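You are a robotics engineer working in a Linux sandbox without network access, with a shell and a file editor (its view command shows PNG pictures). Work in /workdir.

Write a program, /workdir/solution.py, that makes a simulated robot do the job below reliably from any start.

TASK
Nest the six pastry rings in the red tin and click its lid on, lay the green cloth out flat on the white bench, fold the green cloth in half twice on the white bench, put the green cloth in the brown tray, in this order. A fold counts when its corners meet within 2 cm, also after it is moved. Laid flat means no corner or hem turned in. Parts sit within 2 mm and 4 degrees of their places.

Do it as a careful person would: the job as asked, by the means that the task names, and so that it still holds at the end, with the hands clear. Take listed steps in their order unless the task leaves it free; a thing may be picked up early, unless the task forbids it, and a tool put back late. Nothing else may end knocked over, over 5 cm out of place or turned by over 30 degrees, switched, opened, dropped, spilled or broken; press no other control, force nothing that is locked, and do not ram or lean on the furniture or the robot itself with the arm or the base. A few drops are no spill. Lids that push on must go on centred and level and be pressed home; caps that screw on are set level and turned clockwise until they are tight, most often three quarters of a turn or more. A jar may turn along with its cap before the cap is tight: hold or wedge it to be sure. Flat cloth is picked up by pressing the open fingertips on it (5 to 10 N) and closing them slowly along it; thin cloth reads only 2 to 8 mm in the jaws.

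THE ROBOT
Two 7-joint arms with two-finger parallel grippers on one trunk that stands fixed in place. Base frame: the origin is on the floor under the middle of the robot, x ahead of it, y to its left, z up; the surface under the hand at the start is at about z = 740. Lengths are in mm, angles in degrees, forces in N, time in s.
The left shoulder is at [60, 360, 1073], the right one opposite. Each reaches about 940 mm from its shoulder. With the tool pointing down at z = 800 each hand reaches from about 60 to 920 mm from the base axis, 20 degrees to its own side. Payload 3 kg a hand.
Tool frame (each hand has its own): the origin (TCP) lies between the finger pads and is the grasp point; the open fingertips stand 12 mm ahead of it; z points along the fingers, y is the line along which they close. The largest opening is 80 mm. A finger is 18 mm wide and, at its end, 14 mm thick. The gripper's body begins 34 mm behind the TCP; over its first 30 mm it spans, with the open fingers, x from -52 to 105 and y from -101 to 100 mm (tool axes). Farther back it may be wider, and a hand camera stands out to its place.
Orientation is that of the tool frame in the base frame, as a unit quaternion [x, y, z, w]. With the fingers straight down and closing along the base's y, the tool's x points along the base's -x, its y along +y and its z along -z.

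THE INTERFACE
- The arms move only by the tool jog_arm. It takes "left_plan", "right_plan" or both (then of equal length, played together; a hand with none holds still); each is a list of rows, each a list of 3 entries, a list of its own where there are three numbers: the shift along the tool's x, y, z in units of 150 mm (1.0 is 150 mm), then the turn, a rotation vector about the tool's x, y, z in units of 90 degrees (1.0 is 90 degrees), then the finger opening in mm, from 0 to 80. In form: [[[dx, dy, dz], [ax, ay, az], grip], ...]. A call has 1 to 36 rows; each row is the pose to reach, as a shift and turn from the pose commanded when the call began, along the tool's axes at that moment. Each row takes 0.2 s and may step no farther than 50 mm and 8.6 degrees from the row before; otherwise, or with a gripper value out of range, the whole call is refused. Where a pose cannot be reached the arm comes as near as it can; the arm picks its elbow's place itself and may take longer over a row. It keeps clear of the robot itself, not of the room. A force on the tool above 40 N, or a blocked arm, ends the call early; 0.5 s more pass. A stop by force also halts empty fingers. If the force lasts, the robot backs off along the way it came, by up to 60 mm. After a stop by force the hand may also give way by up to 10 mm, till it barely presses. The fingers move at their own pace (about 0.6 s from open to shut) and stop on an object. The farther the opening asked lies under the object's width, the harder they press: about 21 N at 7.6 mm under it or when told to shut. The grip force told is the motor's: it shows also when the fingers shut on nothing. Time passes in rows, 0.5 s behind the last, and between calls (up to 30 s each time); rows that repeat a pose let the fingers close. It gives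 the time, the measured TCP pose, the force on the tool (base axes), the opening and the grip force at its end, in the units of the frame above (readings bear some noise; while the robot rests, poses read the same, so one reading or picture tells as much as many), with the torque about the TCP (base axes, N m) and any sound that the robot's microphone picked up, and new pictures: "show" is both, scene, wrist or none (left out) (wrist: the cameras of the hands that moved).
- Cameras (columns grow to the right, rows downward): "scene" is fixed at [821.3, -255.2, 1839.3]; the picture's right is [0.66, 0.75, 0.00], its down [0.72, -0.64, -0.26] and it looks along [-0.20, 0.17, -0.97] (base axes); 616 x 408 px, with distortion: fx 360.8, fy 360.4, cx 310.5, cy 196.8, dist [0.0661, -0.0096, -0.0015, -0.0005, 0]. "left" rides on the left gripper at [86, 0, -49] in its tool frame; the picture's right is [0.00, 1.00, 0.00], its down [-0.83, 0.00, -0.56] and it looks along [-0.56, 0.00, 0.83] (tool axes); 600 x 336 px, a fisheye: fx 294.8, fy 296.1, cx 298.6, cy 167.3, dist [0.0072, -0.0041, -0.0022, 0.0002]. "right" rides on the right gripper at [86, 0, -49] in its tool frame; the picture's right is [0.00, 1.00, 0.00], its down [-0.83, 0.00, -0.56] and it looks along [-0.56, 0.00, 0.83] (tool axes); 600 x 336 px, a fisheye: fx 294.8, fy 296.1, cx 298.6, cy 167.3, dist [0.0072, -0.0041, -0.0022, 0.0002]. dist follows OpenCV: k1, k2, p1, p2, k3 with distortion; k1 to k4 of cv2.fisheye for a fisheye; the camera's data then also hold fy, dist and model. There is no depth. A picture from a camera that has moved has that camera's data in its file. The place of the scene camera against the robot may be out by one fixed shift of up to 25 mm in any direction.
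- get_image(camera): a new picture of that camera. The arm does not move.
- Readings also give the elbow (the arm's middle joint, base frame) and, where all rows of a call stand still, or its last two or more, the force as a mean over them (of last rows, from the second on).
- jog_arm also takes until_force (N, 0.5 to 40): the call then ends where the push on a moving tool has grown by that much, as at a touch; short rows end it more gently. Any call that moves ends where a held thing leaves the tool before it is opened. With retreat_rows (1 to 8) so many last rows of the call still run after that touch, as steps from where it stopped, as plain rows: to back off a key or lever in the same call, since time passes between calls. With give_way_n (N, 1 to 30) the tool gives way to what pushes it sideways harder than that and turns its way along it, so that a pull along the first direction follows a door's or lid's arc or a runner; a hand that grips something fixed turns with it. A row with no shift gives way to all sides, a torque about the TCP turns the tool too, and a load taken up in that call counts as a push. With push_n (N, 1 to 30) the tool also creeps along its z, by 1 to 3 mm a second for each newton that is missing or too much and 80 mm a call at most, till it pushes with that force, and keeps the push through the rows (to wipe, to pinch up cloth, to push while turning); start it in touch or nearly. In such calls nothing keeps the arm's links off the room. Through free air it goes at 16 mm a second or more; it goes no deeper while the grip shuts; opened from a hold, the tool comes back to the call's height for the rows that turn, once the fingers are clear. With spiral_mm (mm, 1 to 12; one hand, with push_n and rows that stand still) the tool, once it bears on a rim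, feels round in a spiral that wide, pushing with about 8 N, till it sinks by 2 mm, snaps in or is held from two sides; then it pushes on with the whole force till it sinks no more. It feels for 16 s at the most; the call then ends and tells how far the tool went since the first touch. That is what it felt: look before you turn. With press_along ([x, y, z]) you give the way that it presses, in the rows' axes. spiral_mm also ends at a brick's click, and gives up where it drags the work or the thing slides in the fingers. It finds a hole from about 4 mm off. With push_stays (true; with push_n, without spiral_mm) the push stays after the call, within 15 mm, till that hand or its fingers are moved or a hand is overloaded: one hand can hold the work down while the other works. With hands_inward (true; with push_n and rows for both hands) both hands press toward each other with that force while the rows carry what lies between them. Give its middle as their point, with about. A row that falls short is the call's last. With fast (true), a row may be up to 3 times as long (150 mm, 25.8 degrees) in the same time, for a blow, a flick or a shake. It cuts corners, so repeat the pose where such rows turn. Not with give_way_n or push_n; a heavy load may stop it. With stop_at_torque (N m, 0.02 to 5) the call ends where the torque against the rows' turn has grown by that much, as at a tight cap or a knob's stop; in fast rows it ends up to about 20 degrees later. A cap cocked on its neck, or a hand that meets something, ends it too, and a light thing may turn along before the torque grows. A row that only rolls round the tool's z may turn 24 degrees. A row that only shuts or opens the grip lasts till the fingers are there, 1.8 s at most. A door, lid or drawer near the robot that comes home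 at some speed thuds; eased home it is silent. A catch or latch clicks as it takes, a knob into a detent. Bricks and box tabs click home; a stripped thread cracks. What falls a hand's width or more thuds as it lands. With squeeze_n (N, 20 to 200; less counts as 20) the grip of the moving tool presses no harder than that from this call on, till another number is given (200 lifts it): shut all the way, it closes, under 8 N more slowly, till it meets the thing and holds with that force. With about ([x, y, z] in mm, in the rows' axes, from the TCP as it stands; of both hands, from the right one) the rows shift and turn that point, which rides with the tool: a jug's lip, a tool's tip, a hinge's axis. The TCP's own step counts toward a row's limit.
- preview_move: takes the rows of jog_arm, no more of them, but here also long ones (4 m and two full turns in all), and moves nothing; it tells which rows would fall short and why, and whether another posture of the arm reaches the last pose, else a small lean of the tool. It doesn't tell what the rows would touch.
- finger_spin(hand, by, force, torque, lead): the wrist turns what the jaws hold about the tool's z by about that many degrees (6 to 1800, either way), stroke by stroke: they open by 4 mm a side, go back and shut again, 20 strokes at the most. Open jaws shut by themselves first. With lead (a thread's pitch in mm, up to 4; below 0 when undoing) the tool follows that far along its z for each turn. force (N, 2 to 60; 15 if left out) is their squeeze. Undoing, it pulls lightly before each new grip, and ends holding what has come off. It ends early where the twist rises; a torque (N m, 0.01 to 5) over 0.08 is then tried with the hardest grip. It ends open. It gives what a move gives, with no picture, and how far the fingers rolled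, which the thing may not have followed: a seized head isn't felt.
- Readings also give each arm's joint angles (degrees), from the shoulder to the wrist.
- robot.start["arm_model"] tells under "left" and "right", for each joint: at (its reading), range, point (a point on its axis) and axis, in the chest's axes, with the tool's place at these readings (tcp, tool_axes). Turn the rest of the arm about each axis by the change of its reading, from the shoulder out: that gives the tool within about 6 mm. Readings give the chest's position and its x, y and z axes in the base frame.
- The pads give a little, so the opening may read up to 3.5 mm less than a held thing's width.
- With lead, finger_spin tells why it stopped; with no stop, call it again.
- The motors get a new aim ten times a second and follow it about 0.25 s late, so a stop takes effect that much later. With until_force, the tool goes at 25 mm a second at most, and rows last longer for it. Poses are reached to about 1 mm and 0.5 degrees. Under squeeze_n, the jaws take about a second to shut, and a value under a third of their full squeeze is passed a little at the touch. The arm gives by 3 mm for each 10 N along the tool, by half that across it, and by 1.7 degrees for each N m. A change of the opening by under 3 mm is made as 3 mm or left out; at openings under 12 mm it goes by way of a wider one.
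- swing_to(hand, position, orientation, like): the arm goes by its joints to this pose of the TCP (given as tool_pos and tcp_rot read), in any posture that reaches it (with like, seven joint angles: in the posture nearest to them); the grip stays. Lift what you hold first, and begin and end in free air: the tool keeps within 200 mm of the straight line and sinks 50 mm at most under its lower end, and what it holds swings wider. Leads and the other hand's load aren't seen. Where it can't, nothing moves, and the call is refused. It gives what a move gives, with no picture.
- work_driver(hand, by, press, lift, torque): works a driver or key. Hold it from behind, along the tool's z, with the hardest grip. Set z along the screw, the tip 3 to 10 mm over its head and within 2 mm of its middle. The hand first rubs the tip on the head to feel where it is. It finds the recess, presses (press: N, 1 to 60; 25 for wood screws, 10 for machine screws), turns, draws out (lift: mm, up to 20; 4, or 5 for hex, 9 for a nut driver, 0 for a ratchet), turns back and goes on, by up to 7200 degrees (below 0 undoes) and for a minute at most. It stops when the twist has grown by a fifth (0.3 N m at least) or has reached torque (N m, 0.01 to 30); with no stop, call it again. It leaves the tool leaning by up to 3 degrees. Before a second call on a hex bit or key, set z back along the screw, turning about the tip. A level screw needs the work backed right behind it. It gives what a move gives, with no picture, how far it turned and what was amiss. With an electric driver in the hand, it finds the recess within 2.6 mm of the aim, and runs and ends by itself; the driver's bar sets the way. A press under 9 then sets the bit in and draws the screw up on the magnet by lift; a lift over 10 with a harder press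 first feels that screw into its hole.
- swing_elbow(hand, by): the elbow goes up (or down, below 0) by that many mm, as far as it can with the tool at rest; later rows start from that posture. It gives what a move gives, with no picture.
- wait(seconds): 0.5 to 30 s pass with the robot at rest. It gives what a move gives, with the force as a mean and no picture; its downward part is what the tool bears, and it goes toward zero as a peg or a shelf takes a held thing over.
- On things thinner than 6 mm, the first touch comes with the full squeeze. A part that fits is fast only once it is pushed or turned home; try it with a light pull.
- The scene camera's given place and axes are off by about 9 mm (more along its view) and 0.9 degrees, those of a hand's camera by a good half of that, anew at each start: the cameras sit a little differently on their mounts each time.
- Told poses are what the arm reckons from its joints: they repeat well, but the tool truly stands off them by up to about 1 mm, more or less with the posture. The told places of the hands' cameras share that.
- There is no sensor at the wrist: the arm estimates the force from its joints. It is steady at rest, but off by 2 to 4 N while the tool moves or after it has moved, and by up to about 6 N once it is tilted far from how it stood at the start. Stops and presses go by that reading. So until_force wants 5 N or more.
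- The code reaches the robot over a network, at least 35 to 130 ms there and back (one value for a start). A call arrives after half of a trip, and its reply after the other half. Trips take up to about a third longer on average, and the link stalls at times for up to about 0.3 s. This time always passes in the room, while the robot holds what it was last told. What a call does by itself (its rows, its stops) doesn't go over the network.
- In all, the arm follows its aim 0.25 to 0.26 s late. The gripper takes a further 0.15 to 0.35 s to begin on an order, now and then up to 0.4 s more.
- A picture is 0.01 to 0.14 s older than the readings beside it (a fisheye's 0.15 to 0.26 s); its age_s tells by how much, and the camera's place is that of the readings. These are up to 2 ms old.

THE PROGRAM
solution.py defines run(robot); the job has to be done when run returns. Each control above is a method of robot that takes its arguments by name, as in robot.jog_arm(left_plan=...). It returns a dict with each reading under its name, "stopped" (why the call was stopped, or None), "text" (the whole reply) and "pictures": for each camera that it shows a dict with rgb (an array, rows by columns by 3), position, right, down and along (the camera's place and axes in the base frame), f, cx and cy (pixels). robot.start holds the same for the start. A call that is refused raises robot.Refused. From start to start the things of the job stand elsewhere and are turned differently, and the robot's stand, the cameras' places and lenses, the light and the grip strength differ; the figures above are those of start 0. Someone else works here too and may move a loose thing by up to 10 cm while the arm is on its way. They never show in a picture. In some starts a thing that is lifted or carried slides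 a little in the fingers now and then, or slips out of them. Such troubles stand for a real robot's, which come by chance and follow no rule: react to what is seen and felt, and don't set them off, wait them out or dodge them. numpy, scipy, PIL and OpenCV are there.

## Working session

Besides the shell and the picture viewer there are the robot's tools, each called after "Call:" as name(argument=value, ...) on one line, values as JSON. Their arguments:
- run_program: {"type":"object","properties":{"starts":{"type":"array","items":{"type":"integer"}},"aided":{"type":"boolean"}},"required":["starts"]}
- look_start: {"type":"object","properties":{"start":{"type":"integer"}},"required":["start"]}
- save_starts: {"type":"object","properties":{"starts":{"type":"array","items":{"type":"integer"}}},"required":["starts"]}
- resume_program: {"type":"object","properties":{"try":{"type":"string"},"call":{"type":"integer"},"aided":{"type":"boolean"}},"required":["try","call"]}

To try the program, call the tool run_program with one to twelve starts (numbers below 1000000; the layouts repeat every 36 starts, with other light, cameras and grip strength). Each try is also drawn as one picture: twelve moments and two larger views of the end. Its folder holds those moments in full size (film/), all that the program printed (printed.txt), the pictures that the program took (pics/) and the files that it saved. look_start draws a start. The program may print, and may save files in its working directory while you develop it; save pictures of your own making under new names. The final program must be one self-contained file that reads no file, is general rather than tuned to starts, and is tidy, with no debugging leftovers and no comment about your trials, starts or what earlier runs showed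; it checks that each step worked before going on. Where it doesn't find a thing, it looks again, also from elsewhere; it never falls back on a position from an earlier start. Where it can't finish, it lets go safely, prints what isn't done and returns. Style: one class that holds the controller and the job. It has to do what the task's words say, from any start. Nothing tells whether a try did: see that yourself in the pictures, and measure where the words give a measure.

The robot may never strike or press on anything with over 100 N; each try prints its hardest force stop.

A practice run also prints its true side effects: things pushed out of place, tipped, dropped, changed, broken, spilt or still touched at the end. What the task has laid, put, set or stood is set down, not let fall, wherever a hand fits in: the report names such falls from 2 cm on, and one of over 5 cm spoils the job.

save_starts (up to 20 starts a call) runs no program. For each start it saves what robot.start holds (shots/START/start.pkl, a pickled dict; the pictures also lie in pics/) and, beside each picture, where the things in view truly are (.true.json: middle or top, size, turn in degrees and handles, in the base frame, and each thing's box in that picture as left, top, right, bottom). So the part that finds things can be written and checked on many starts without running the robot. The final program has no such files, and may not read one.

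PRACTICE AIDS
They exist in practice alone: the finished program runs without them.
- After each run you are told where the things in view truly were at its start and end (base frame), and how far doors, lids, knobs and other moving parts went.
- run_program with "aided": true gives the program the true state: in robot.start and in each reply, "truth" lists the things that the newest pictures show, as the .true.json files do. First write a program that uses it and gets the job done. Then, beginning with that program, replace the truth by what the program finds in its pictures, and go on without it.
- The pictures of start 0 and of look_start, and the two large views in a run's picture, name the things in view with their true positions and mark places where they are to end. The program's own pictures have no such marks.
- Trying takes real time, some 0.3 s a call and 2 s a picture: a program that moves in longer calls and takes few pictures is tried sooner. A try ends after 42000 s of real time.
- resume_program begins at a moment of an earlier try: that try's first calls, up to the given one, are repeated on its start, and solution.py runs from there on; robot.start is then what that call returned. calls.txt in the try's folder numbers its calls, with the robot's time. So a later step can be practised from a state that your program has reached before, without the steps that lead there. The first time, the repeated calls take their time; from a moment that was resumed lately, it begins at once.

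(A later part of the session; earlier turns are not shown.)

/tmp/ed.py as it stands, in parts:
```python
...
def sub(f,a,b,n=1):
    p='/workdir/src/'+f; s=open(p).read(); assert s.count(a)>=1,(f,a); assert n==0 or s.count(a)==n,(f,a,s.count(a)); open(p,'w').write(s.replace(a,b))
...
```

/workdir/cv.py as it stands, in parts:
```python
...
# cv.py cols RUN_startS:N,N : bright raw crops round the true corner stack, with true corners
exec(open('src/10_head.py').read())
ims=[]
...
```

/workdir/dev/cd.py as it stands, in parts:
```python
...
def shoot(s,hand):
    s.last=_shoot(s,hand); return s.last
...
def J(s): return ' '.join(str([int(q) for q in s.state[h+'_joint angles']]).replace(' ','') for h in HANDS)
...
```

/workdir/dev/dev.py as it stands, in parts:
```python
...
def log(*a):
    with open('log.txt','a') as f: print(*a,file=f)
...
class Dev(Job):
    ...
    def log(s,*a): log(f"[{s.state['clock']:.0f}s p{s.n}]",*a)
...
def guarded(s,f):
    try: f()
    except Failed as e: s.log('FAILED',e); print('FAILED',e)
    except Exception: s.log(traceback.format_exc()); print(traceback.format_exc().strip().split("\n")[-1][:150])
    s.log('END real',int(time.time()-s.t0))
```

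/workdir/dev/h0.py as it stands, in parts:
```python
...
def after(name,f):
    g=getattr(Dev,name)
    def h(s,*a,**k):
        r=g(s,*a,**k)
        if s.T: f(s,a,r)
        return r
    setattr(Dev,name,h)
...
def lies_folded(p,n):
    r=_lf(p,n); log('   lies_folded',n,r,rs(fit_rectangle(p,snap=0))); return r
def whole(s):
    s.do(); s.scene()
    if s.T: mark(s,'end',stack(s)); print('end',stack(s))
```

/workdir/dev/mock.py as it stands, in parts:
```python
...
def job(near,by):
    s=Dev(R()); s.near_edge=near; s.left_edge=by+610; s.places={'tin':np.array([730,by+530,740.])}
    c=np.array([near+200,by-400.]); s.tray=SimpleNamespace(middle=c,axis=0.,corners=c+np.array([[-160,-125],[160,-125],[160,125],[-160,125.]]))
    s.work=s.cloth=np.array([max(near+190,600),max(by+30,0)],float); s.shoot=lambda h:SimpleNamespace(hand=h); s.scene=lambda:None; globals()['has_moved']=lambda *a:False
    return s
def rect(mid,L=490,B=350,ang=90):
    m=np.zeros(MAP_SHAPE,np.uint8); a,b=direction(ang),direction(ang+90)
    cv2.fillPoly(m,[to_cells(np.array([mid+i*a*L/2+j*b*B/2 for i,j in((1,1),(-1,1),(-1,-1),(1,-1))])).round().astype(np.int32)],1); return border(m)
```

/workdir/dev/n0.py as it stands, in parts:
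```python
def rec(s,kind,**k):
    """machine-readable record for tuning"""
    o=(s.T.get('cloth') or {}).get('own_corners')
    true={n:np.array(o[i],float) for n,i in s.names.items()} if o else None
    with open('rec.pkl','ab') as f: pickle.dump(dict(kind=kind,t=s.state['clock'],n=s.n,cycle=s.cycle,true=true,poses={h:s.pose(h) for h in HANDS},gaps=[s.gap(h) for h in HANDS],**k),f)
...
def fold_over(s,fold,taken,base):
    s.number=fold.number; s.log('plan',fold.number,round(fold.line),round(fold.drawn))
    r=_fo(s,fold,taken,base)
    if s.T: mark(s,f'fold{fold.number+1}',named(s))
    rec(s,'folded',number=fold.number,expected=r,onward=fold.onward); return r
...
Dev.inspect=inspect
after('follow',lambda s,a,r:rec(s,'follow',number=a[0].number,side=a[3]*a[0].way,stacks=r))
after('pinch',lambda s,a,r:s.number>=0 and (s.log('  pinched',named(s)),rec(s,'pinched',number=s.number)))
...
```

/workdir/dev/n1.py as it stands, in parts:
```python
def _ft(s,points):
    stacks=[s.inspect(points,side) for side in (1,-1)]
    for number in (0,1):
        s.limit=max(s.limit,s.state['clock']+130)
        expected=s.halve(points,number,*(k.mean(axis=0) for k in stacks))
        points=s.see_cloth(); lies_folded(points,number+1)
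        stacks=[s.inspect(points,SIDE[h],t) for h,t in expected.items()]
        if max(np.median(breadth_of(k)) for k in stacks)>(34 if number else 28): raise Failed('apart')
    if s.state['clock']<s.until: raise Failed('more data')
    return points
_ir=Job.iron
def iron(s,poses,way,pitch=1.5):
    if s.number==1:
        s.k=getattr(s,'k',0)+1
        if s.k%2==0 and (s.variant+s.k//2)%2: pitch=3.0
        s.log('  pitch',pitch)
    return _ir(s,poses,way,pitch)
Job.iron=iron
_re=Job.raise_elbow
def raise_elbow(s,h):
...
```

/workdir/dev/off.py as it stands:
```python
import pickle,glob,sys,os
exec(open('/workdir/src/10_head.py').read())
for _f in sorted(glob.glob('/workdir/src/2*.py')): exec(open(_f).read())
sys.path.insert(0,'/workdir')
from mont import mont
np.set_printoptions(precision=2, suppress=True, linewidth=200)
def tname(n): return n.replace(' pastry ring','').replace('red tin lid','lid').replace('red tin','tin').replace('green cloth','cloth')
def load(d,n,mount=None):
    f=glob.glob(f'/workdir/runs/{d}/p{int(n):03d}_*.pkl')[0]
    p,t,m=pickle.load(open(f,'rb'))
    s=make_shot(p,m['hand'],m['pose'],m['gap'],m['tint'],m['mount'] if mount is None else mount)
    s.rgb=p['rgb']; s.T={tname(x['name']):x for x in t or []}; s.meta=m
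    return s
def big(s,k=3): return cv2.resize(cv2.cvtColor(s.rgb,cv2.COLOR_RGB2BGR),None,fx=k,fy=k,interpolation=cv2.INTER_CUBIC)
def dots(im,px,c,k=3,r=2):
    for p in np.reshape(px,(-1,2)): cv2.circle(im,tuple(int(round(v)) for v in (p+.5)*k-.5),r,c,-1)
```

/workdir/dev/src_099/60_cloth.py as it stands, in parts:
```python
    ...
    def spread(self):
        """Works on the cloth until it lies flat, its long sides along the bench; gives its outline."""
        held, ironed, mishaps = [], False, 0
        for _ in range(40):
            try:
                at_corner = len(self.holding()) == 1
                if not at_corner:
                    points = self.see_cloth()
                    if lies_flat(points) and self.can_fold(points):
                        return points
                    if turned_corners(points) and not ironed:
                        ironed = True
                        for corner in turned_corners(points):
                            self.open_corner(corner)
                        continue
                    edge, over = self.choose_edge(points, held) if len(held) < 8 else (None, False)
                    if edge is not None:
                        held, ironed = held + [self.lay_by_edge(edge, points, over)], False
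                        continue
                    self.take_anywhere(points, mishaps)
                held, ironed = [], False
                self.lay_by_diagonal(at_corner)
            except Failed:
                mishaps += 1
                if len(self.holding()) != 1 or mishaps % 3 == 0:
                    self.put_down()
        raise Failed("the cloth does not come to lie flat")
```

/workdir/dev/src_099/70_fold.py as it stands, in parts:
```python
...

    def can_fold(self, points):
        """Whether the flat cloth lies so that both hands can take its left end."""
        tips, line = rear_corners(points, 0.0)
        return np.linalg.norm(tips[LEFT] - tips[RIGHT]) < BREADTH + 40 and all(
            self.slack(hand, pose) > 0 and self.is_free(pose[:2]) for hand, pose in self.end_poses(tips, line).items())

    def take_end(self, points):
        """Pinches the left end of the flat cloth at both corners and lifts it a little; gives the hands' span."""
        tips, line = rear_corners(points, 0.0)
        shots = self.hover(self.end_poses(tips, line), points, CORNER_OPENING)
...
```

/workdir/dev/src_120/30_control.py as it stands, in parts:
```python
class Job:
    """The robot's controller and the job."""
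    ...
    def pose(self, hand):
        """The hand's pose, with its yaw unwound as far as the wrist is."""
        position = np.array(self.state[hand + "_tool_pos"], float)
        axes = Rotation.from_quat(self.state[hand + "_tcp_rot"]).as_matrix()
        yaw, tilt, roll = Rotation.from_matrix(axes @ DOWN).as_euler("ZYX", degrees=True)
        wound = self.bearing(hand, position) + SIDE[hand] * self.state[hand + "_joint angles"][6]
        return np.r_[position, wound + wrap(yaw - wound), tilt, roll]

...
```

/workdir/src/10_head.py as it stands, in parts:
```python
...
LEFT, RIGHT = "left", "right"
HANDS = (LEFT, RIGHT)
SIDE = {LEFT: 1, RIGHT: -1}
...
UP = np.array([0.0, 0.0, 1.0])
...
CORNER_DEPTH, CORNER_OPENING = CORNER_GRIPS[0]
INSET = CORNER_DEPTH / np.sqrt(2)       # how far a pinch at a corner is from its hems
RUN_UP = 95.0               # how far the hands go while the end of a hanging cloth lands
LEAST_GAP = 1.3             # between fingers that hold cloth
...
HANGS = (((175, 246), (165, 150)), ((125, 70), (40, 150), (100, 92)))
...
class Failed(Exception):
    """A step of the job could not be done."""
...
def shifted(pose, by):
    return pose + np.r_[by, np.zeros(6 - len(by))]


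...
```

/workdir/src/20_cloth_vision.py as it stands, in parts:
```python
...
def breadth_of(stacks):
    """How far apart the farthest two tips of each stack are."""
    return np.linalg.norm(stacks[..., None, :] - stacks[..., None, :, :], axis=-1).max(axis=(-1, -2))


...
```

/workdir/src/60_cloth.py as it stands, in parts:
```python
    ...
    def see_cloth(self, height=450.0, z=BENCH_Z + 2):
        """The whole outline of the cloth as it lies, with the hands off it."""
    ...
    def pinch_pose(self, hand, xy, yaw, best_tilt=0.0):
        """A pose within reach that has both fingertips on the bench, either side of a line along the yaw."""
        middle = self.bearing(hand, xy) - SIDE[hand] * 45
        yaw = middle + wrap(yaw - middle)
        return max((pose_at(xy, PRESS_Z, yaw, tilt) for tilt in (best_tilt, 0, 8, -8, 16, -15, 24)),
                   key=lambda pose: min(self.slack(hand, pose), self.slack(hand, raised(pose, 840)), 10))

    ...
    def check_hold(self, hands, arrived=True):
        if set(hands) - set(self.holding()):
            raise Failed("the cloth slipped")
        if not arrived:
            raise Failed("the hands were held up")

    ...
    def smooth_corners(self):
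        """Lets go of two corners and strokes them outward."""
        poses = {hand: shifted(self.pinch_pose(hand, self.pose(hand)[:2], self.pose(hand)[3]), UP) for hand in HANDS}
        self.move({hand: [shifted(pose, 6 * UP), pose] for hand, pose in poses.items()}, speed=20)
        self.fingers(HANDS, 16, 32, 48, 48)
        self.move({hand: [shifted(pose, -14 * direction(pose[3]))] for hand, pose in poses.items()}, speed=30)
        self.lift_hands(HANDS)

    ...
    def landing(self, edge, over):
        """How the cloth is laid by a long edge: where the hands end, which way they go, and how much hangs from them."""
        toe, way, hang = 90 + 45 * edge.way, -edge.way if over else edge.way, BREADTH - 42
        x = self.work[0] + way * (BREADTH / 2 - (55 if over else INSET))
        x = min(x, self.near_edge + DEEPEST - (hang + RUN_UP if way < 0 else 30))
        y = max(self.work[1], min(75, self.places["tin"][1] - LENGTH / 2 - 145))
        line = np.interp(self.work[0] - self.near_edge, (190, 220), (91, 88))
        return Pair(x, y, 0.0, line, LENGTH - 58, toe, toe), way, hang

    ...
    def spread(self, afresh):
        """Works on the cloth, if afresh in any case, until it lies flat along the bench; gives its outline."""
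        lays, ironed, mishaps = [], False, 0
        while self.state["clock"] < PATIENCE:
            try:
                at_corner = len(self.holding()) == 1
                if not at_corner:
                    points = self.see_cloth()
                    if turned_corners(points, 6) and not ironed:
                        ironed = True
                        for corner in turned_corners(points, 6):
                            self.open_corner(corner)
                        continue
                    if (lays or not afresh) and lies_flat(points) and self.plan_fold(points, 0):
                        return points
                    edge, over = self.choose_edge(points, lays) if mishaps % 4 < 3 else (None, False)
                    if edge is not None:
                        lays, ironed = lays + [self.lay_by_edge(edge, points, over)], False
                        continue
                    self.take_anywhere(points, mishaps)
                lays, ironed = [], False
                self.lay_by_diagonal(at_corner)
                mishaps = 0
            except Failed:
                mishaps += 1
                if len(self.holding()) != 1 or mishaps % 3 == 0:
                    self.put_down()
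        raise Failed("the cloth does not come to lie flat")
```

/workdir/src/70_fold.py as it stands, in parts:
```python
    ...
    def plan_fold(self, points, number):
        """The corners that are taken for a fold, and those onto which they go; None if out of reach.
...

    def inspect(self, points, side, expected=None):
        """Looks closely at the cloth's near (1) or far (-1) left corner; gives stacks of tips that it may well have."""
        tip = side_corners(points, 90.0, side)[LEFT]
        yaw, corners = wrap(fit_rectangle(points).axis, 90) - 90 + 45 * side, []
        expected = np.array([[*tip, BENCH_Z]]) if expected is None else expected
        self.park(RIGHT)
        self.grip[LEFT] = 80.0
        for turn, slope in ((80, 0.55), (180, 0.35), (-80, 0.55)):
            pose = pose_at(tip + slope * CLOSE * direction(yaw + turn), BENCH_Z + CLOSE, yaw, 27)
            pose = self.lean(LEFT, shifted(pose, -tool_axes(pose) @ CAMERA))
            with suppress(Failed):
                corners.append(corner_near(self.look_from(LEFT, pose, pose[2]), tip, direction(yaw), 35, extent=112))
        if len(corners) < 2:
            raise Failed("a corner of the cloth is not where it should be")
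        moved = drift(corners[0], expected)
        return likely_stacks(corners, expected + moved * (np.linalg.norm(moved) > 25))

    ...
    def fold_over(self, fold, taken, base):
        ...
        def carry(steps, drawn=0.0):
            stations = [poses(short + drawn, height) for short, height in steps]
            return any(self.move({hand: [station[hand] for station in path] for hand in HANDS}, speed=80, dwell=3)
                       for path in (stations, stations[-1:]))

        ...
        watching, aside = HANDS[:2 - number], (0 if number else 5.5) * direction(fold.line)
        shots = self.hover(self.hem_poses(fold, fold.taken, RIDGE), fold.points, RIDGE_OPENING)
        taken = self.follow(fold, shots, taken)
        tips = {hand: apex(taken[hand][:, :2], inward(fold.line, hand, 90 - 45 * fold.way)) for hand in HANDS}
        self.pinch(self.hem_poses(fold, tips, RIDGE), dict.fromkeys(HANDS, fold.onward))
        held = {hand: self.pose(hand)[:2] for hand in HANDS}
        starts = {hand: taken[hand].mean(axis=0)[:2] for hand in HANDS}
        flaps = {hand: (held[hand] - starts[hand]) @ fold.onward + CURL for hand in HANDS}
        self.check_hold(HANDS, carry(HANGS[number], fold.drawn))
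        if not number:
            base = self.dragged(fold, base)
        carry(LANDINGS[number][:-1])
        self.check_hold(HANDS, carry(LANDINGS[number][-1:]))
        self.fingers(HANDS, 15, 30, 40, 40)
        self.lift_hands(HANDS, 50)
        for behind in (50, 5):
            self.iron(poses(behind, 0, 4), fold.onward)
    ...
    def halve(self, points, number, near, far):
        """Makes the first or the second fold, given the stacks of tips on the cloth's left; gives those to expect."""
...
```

View /workdir/view/a.png

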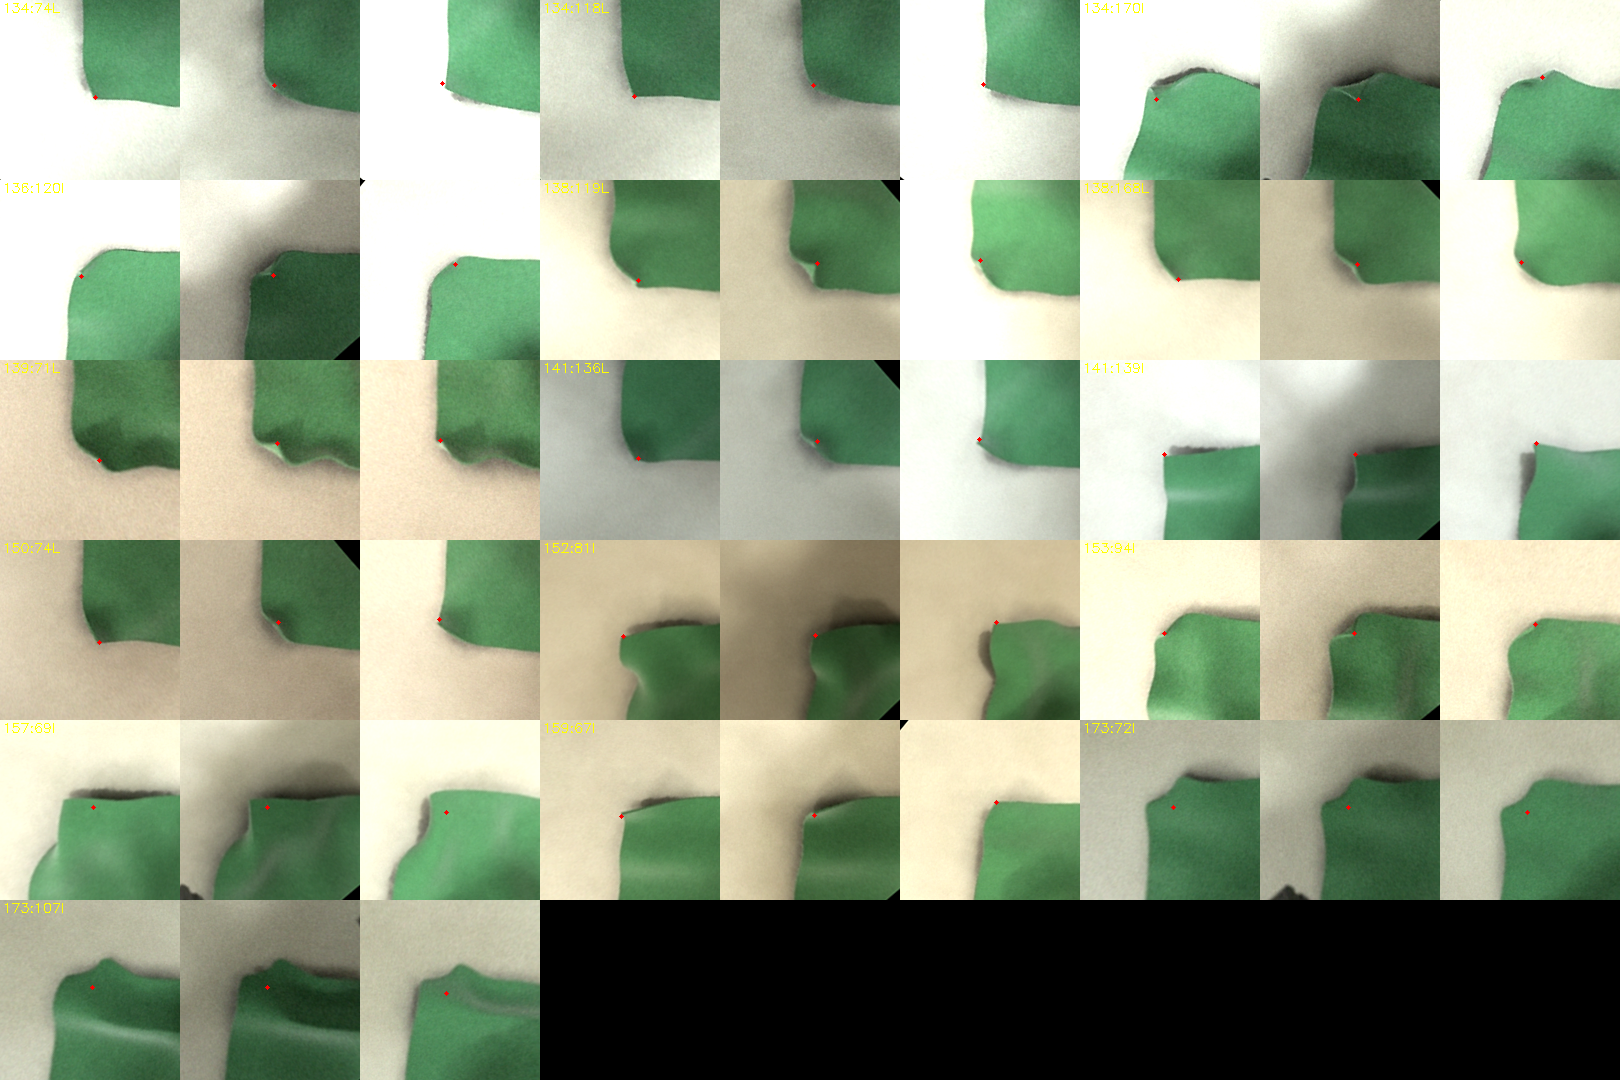

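```bash
cd /workdir && for s in 148 150 152; do grep "released\|ironed\|inspect\|pinched" runs/117_start$s/log.txt | head -9 | cut -c1-170; done; cat bv.py | head -20
```

```text
[623s p62] MARK inspect 1 1 est 0 P 1.00 true 0 xy 0 err [[-1,-1,-2]]
[632s p65] MARK inspect -1 1 est 0 P 1.00 true 0 xy 0 err [[0,0,1]]
[655s p68]   pinched L[416,308,8] T-L[-7,-415,-6] l[769,299,1] t-l[-9,-427,0] nn 427 top 28
[673s p75]   released L[403,164,9] T-L[-8,-141,-4] l[751,142,1] t-l[-10,-130,5] nn 141 top 29
[687s p76]   ironed L[409,170,8] T-L[-3,-24,-4] l[759,137,1] t-l[-14,-12,4] nn 25 top 16
[705s p77]   ironed L[409,167,7] T-L[-4,-22,-4] l[761,136,1] t-l[-13,-10,3] nn 23 top 16
[725s p82] MARK inspect 1 2 est 14 P 0.98 true 23 xy 22 err [[-4,-14,-5],[2,22,2]]
[733s p85] MARK inspect -1 2 est 17 P 0.95 true 17 xy 16 err [[-5,1,1],[4,5,3]]
[752s p88]   pinched L[414,163,7] T-L[-4,-23,-5] l[702,137,1] t-l[-15,-9,0] nn 24 top 32
[758s p74] MARK inspect 1 1 est 0 P 1.00 true 0 xy 0 err [[-3,3,-7]]
[767s p77] MARK inspect -1 1 est 0 P 1.00 true 0 xy 0 err [[-2,4,-1]]
[790s p80]   pinched L[443,317,17] T-L[-43,-405,-14] l[787,278,6] t-l[-38,-408,-3] nn 410 top 29
[811s p87]   released L[423,158,17] T-L[-18,-149,-7] l[767,125,5] t-l[-15,-117,4] nn 150 top 19
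[825s p88]   ironed L[424,156,17] T-L[-2,-74,13] l[770,124,4] t-l[-34,0,6] nn 75 top 30
[839s p89]   ironed L[424,153,16] T-L[-19,-48,-11] l[771,124,7] t-l[-27,6,3] nn 53 top 17
[860s p94] MARK inspect 1 2 est 11 P 0.99 true 53 xy 52 err [[-2,1,-13],[14,47,5]]
[868s p97] MARK inspect -1 2 est 26 P 0.00 true 28 xy 28 err [[-4,7,-4],[-1,0,1]]
[889s p100]   pinched L[430,155,15] T-L[-19,-51,-11] l[711,120,4] t-l[-27,4,5] nn 56 top 32
[837s p78] MARK inspect 1 1 est 0 P 1.00 true 0 xy 0 err [[0,1,2]]
[845s p81] MARK inspect -1 1 est 0 P 1.00 true 0 xy 0 err [[0,1,-2]]
[869s p84]   pinched L[338,280,1] T-L[-6,-413,1] l[688,271,10] t-l[-6,-416,-6] nn 416 top 30
[886s p91]   released L[305,122,1] T-L[12,-139,5] l[654,118,11] t-l[-6,-110,-2] nn 140 top 32
[900s p92]   ironed L[302,127,1] T-L[10,1,4] l[642,147,1] t-l[-2,-81,16] nn 83 top 19
[914s p93]   ironed L[300,124,1] T-L[9,3,4] l[638,158,1] t-l[9,-66,13] nn 68 top 24
[935s p98] MARK inspect 1 2 est 7 P 0.99 true 10 xy 9 err [[3,-1,1],[-6,-1,1]]
[943s p101] MARK inspect -1 2 est 60 P 0.00 true 68 xy 67 err [[8,-1,1],[-2,5,-2]]
import sys
exec(open('dev/off.py').read())
# bv.py cols RUN_startS:N,N : bright whole wrist pictures with true tips
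ims=[]
for it in sys.argv[2:]:
    st,ns=it.split(':')
    for n in ns.split(','):
        s=load(st,n); im=s.rgb[...,::-1].astype(np.float32); m=colour_mask(s,'cloth')>.5
        im=np.ascontiguousarray(np.clip(im*120/np.median(im[m][:,1]),0,255).astype(np.uint8))
        for q in project(s,np.array(s.T['cloth']['own_corners'],float)): cv2.circle(im,(int(q[0]),int(q[1])),2,(0,0,255),-1)
        im=np.ascontiguousarray(im[50:]); cv2.putText(im,f"{st[:3]}_{st[-3:]}:{n}",(3,14),0,.5,(255,0,0),1); ims.append(im)
cv2.imwrite('view/a.png',mont(ims,int(sys.argv[1])))
```

```bash
cd /workdir && python3 bv.py 3 117_start148:73,74,81 117_start150:85,86,93 117_start152:89,90,100 117_start154:83,84,90
```

```text
(no output)
```

View /workdir/view/a.png

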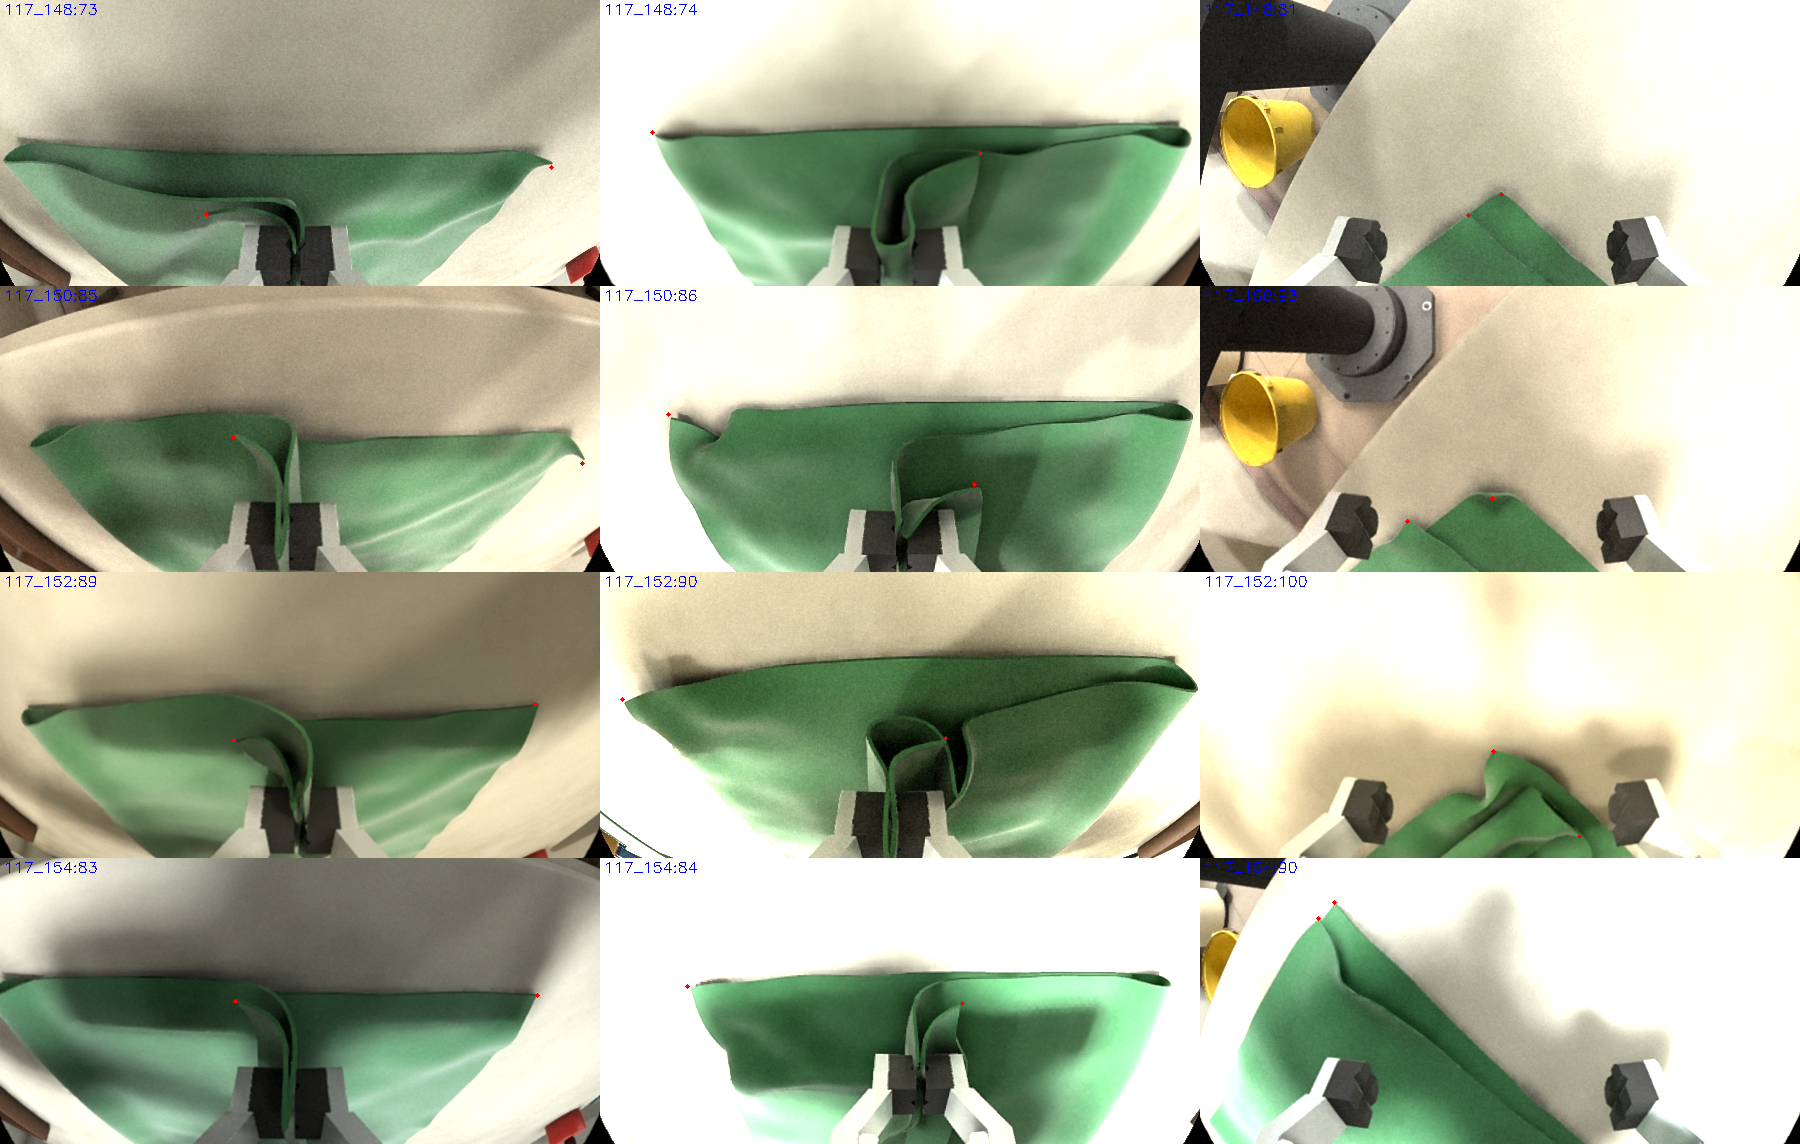

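```bash
cd /workdir && python3 - <<'EOF'
exec(open('/workdir/dev/ed.py').read())
sub('10_head.py','''INSET = CORNER_DEPTH / np.sqrt(2)       # how far a pinch at a corner is from its hems
''','')
sub('60_cloth.py','(55 if over else INSET)','(55 if over else 36)')
sub('60_cloth.py','''        poses = {hand: shifted(self.pinch_pose(hand, self.pose(hand)[:2], self.pose(hand)[3]), UP) for hand in HANDS}
''','''        poses = {hand: self.pinch_pose(hand, self.pose(hand)[:2], self.pose(hand)[3]) for hand in HANDS}
        poses = {hand: shifted(pose, (1 + abs(pose[4]) / 10) * UP) for hand, pose in poses.items()}
''')
sub('60_cloth.py','self.plan_fold(points, 0):','self.can_fold(points):')
sub('70_fold.py','''    def inspect(self''','''    def can_fold(self, points):
        """Whether both folds of the flat cloth are within reach."""
        fold = self.plan_fold(points, 0)
        if fold is None:
            return False
        depths = (fold.base[RIGHT] - points) @ fold.onward
        return self.plan_fold(points + np.outer(depths / 2 - fold.drawn, fold.onward) + [10, 0], 1) is not None

    def inspect(self''')
sub('70_fold.py','self.check_hold(HANDS, carry(HANGS[number], fold.drawn))','self.check_hold(HANDS, carry(HANGS[number], fold.drawn) or number > 0)')
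s=open('/workdir/dev/n0.py').read()
s=s.replace("after('follow',lambda s,a,r:rec(s,'follow',number=a[0].number,side=a[3]*a[0].way,stacks=r))","after('follow',lambda s,a,r:rec(s,'follow',number=a[0].number,stacks=r))\nafter('dragged',lambda s,a,r:rec(s,'dragged',number=0,stacks=r))\nafter('check_hold',lambda s,a,r:s.number>=0 and s.pose(LEFT)[2]<790 and ([s.shoot(h) for h in HANDS],rec(s,'landed',number=s.number)))")
s=s.replace("s.log('plan',fold.number,round(fold.line),round(fold.drawn))","s.log('plan',fold.number,round(fold.line),round(fold.drawn)); rec(s,'plan',number=fold.number,taken=taken,base=base)")
s+="after('stow',lambda s,a,r:rec(s,'stowed'))\n"
open('/workdir/dev/n0.py','w').write(s)
open('/workdir/dev/n1.py','w').write('''def _ft(s,points):
    stacks=[s.inspect(points,side) for side in (1,-1)]
    for number in (0,1):
        s.limit=max(s.limit,s.state['clock']+130)
        expected=s.halve(points,number,*(k.mean(axis=0) for k in stacks))
        points=s.see_cloth(); lies_folded(points,number+1)
        stacks=[s.inspect(points,SIDE[h],t) for h,t in expected.items()]
        if max(np.median(breadth_of(k)) for k in stacks)>(34 if number else 28): raise Failed('apart')
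    if s.state['clock']<s.until: raise Failed('more data')
    return points
_st=Job.straighten
def straighten(s,h,limit):
    j=J(s); r=_st(s,h,limit)
    if r: s.log('STRAIGHTEN',h,j,J(s))
    return r
Job.straighten=straighten
def run(robot):
    s=Dev(robot); s.until=1080; s.limit=1450; guarded(s,lambda:whole(s))
''')
EOF
grep -n INSET src/*; ./build.sh dev/cd.py dev/h0.py dev/n0.py dev/n1.py
sed -i 's/print(near,lies_flat(p),s.plan_fold(p,0) is not None)/print(near,lies_flat(p),s.can_fold(p))/' /tmp/m7.py; python3 /tmp/m7.py; cat > /tmp/l.py <<'EOF'
exec(open('/workdir/dev/mock.py').read())
for near,by in ((220,-110),(270,40),(320,-10),(420,-10),(420,-110),(470,-10),(470,-60)):
  s=job(near,by); s.places['tin'][1]=by+555
  out=[]
  for ang in (83,86,88,91,94):
    ok=[x for x in range(480,720,8) if s.can_fold(rect(np.array([x,75.]),485,345,ang))]
    out.append((ang,ok[0],ok[-1]) if ok else None)
  print(near,by,out)
EOF
python3 /tmp/l.py
```

```text
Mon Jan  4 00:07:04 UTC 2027
320 True True
  pinch [ 439.9 -111.2  752.    -2.    -8.     0. ] [ 746.6 -121.8  752.   178.    -8.     0. ]
  end [445.1 192.1 849.   -2.2  -8.    1.5] [743.8 -38.2 849.  176.8  14.6  -6.2] [[427,141,745],[421,138,745]] [[777,129,745],[771,126,745]]
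  pinch [723.2 107.4 752.  -92.   -8.    0. ] [713.9 -96.7 752.   88.   -8.    0. ]
  end [484.8 221.7 849.  -91.8  -8.   -1.5] [ 476.9 -194.4  849.    87.8   -8.     1.5] [[430,140,745],[424,140,745],[417,140,745],[432,140,745]]
 time 172.59999999999997 bad 0 []
470 True False
  pinch [ 509.7 -102.5  752.    -4.9   -8.    -0. ] [ 816.2 -129.5  752.   175.1    8.     0. ]
  end [524.  180.3 849.   -5.1  -8.    1.5] [822.5 -66.5 849.  167.1  42.8 -13.7] [[509,130,745],[503,127,745]] [[858,99,745],[852,96,745]]
  pinch [802.8  80.8 752.  -94.8 -16.    0. ] [ 783.2 -122.8  752.    85.2   -8.    -0. ]
  end [565.3 207.6 849.  -94.6  -8.   -1.5] [ 548.  -208.2  849.    84.9   -8.     1.5] [[512,128,745],[506,129,745],[499,129,745],[514,128,745]]
 time 174.00000000000003 bad 5 [(-5, 'right', [822.0, 43.0, 749.0], 174, [30.0, -2.0]), (-5, 'right', [822.0, 43.0, 749.0], 174, [30.0, -2.0])]
220 True True
  pinch [ 373.2 -121.8  752.     2.    -8.     0. ] [ 680.7 -111.1  752.   182.    -8.     0. ]
  end [364.8 169.4 849.    1.4   0.3   7.1] [664.4 -40.2 849.  182.2  -8.   -1.5] [[343,117,745],[338,114,745]] [[693,129,745],[688,126,745]]
  pinch [640.8 103.9 752.  -88.1  -8.    0. ] [ 646.2 -101.1  752.    91.9   -8.     0. ]
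  end [402.9 201.2 849.  -87.9  -8.   -1.5] [ 409.3 -215.8  849.    91.7   -8.     1.5] [[347,115,745],[340,115,745],[333,115,745],[349,115,745]]
 time 175.6 bad 0 []
420 True True
  pinch [ 506.2 -124.6  752.     3.    -8.     0. ] [ 813.1 -108.4  752.   183.     8.     0. ]
  end [496.8 143.6 849.    2.8  -8.    1.5] [795.8 -61.2 849.  180.4  31.1  -5.8] [[474,91,745],[469,87,745]] [[824,109,745],[818,105,745]]
  pinch [771.5  83.  752.  -87.   -8.   -0. ] [ 780.5 -122.   752.    93.    -8.     0. ]
  end [534.1 176.2 849.  -86.8  -8.   -1.5] [ 543.5 -240.7  849.    92.8   -8.     1.5] [[477,89,745],[471,89,745],[464,88,745],[480,89,745]]
 time 176.8 bad 0 []
220 -110 [(83, 480, 648), (86, 480, 640), (88, 480, 640), (91, 480, 640), (94, 480, 624)]
270 40 [(83, 480, 672), (86, 480, 672), (88, 480, 672), (91, 480, 680), (94, 480, 672)]
320 -10 [(83, 504, 672), (86, 496, 672), (88, 496, 672), (91, 488, 680), (94, 480, 672)]
420 -10 [(83, 608, 672), (86, 600, 672), (88, 592, 672), (91, 584, 680), (94, 584, 672)]
420 -110 [(83, 608, 672), (86, 600, 672), (88, 592, 672), (91, 584, 680), (94, 584, 672)]
470 -10 [(83, 656, 672), (86, 648, 672), (88, 640, 672), (91, 632, 680), (94, 632, 672)]
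470 -60 [(83, 656, 672), (86, 648, 672), (88, 640, 672), (91, 632, 680), (94, 632, 672)]
```

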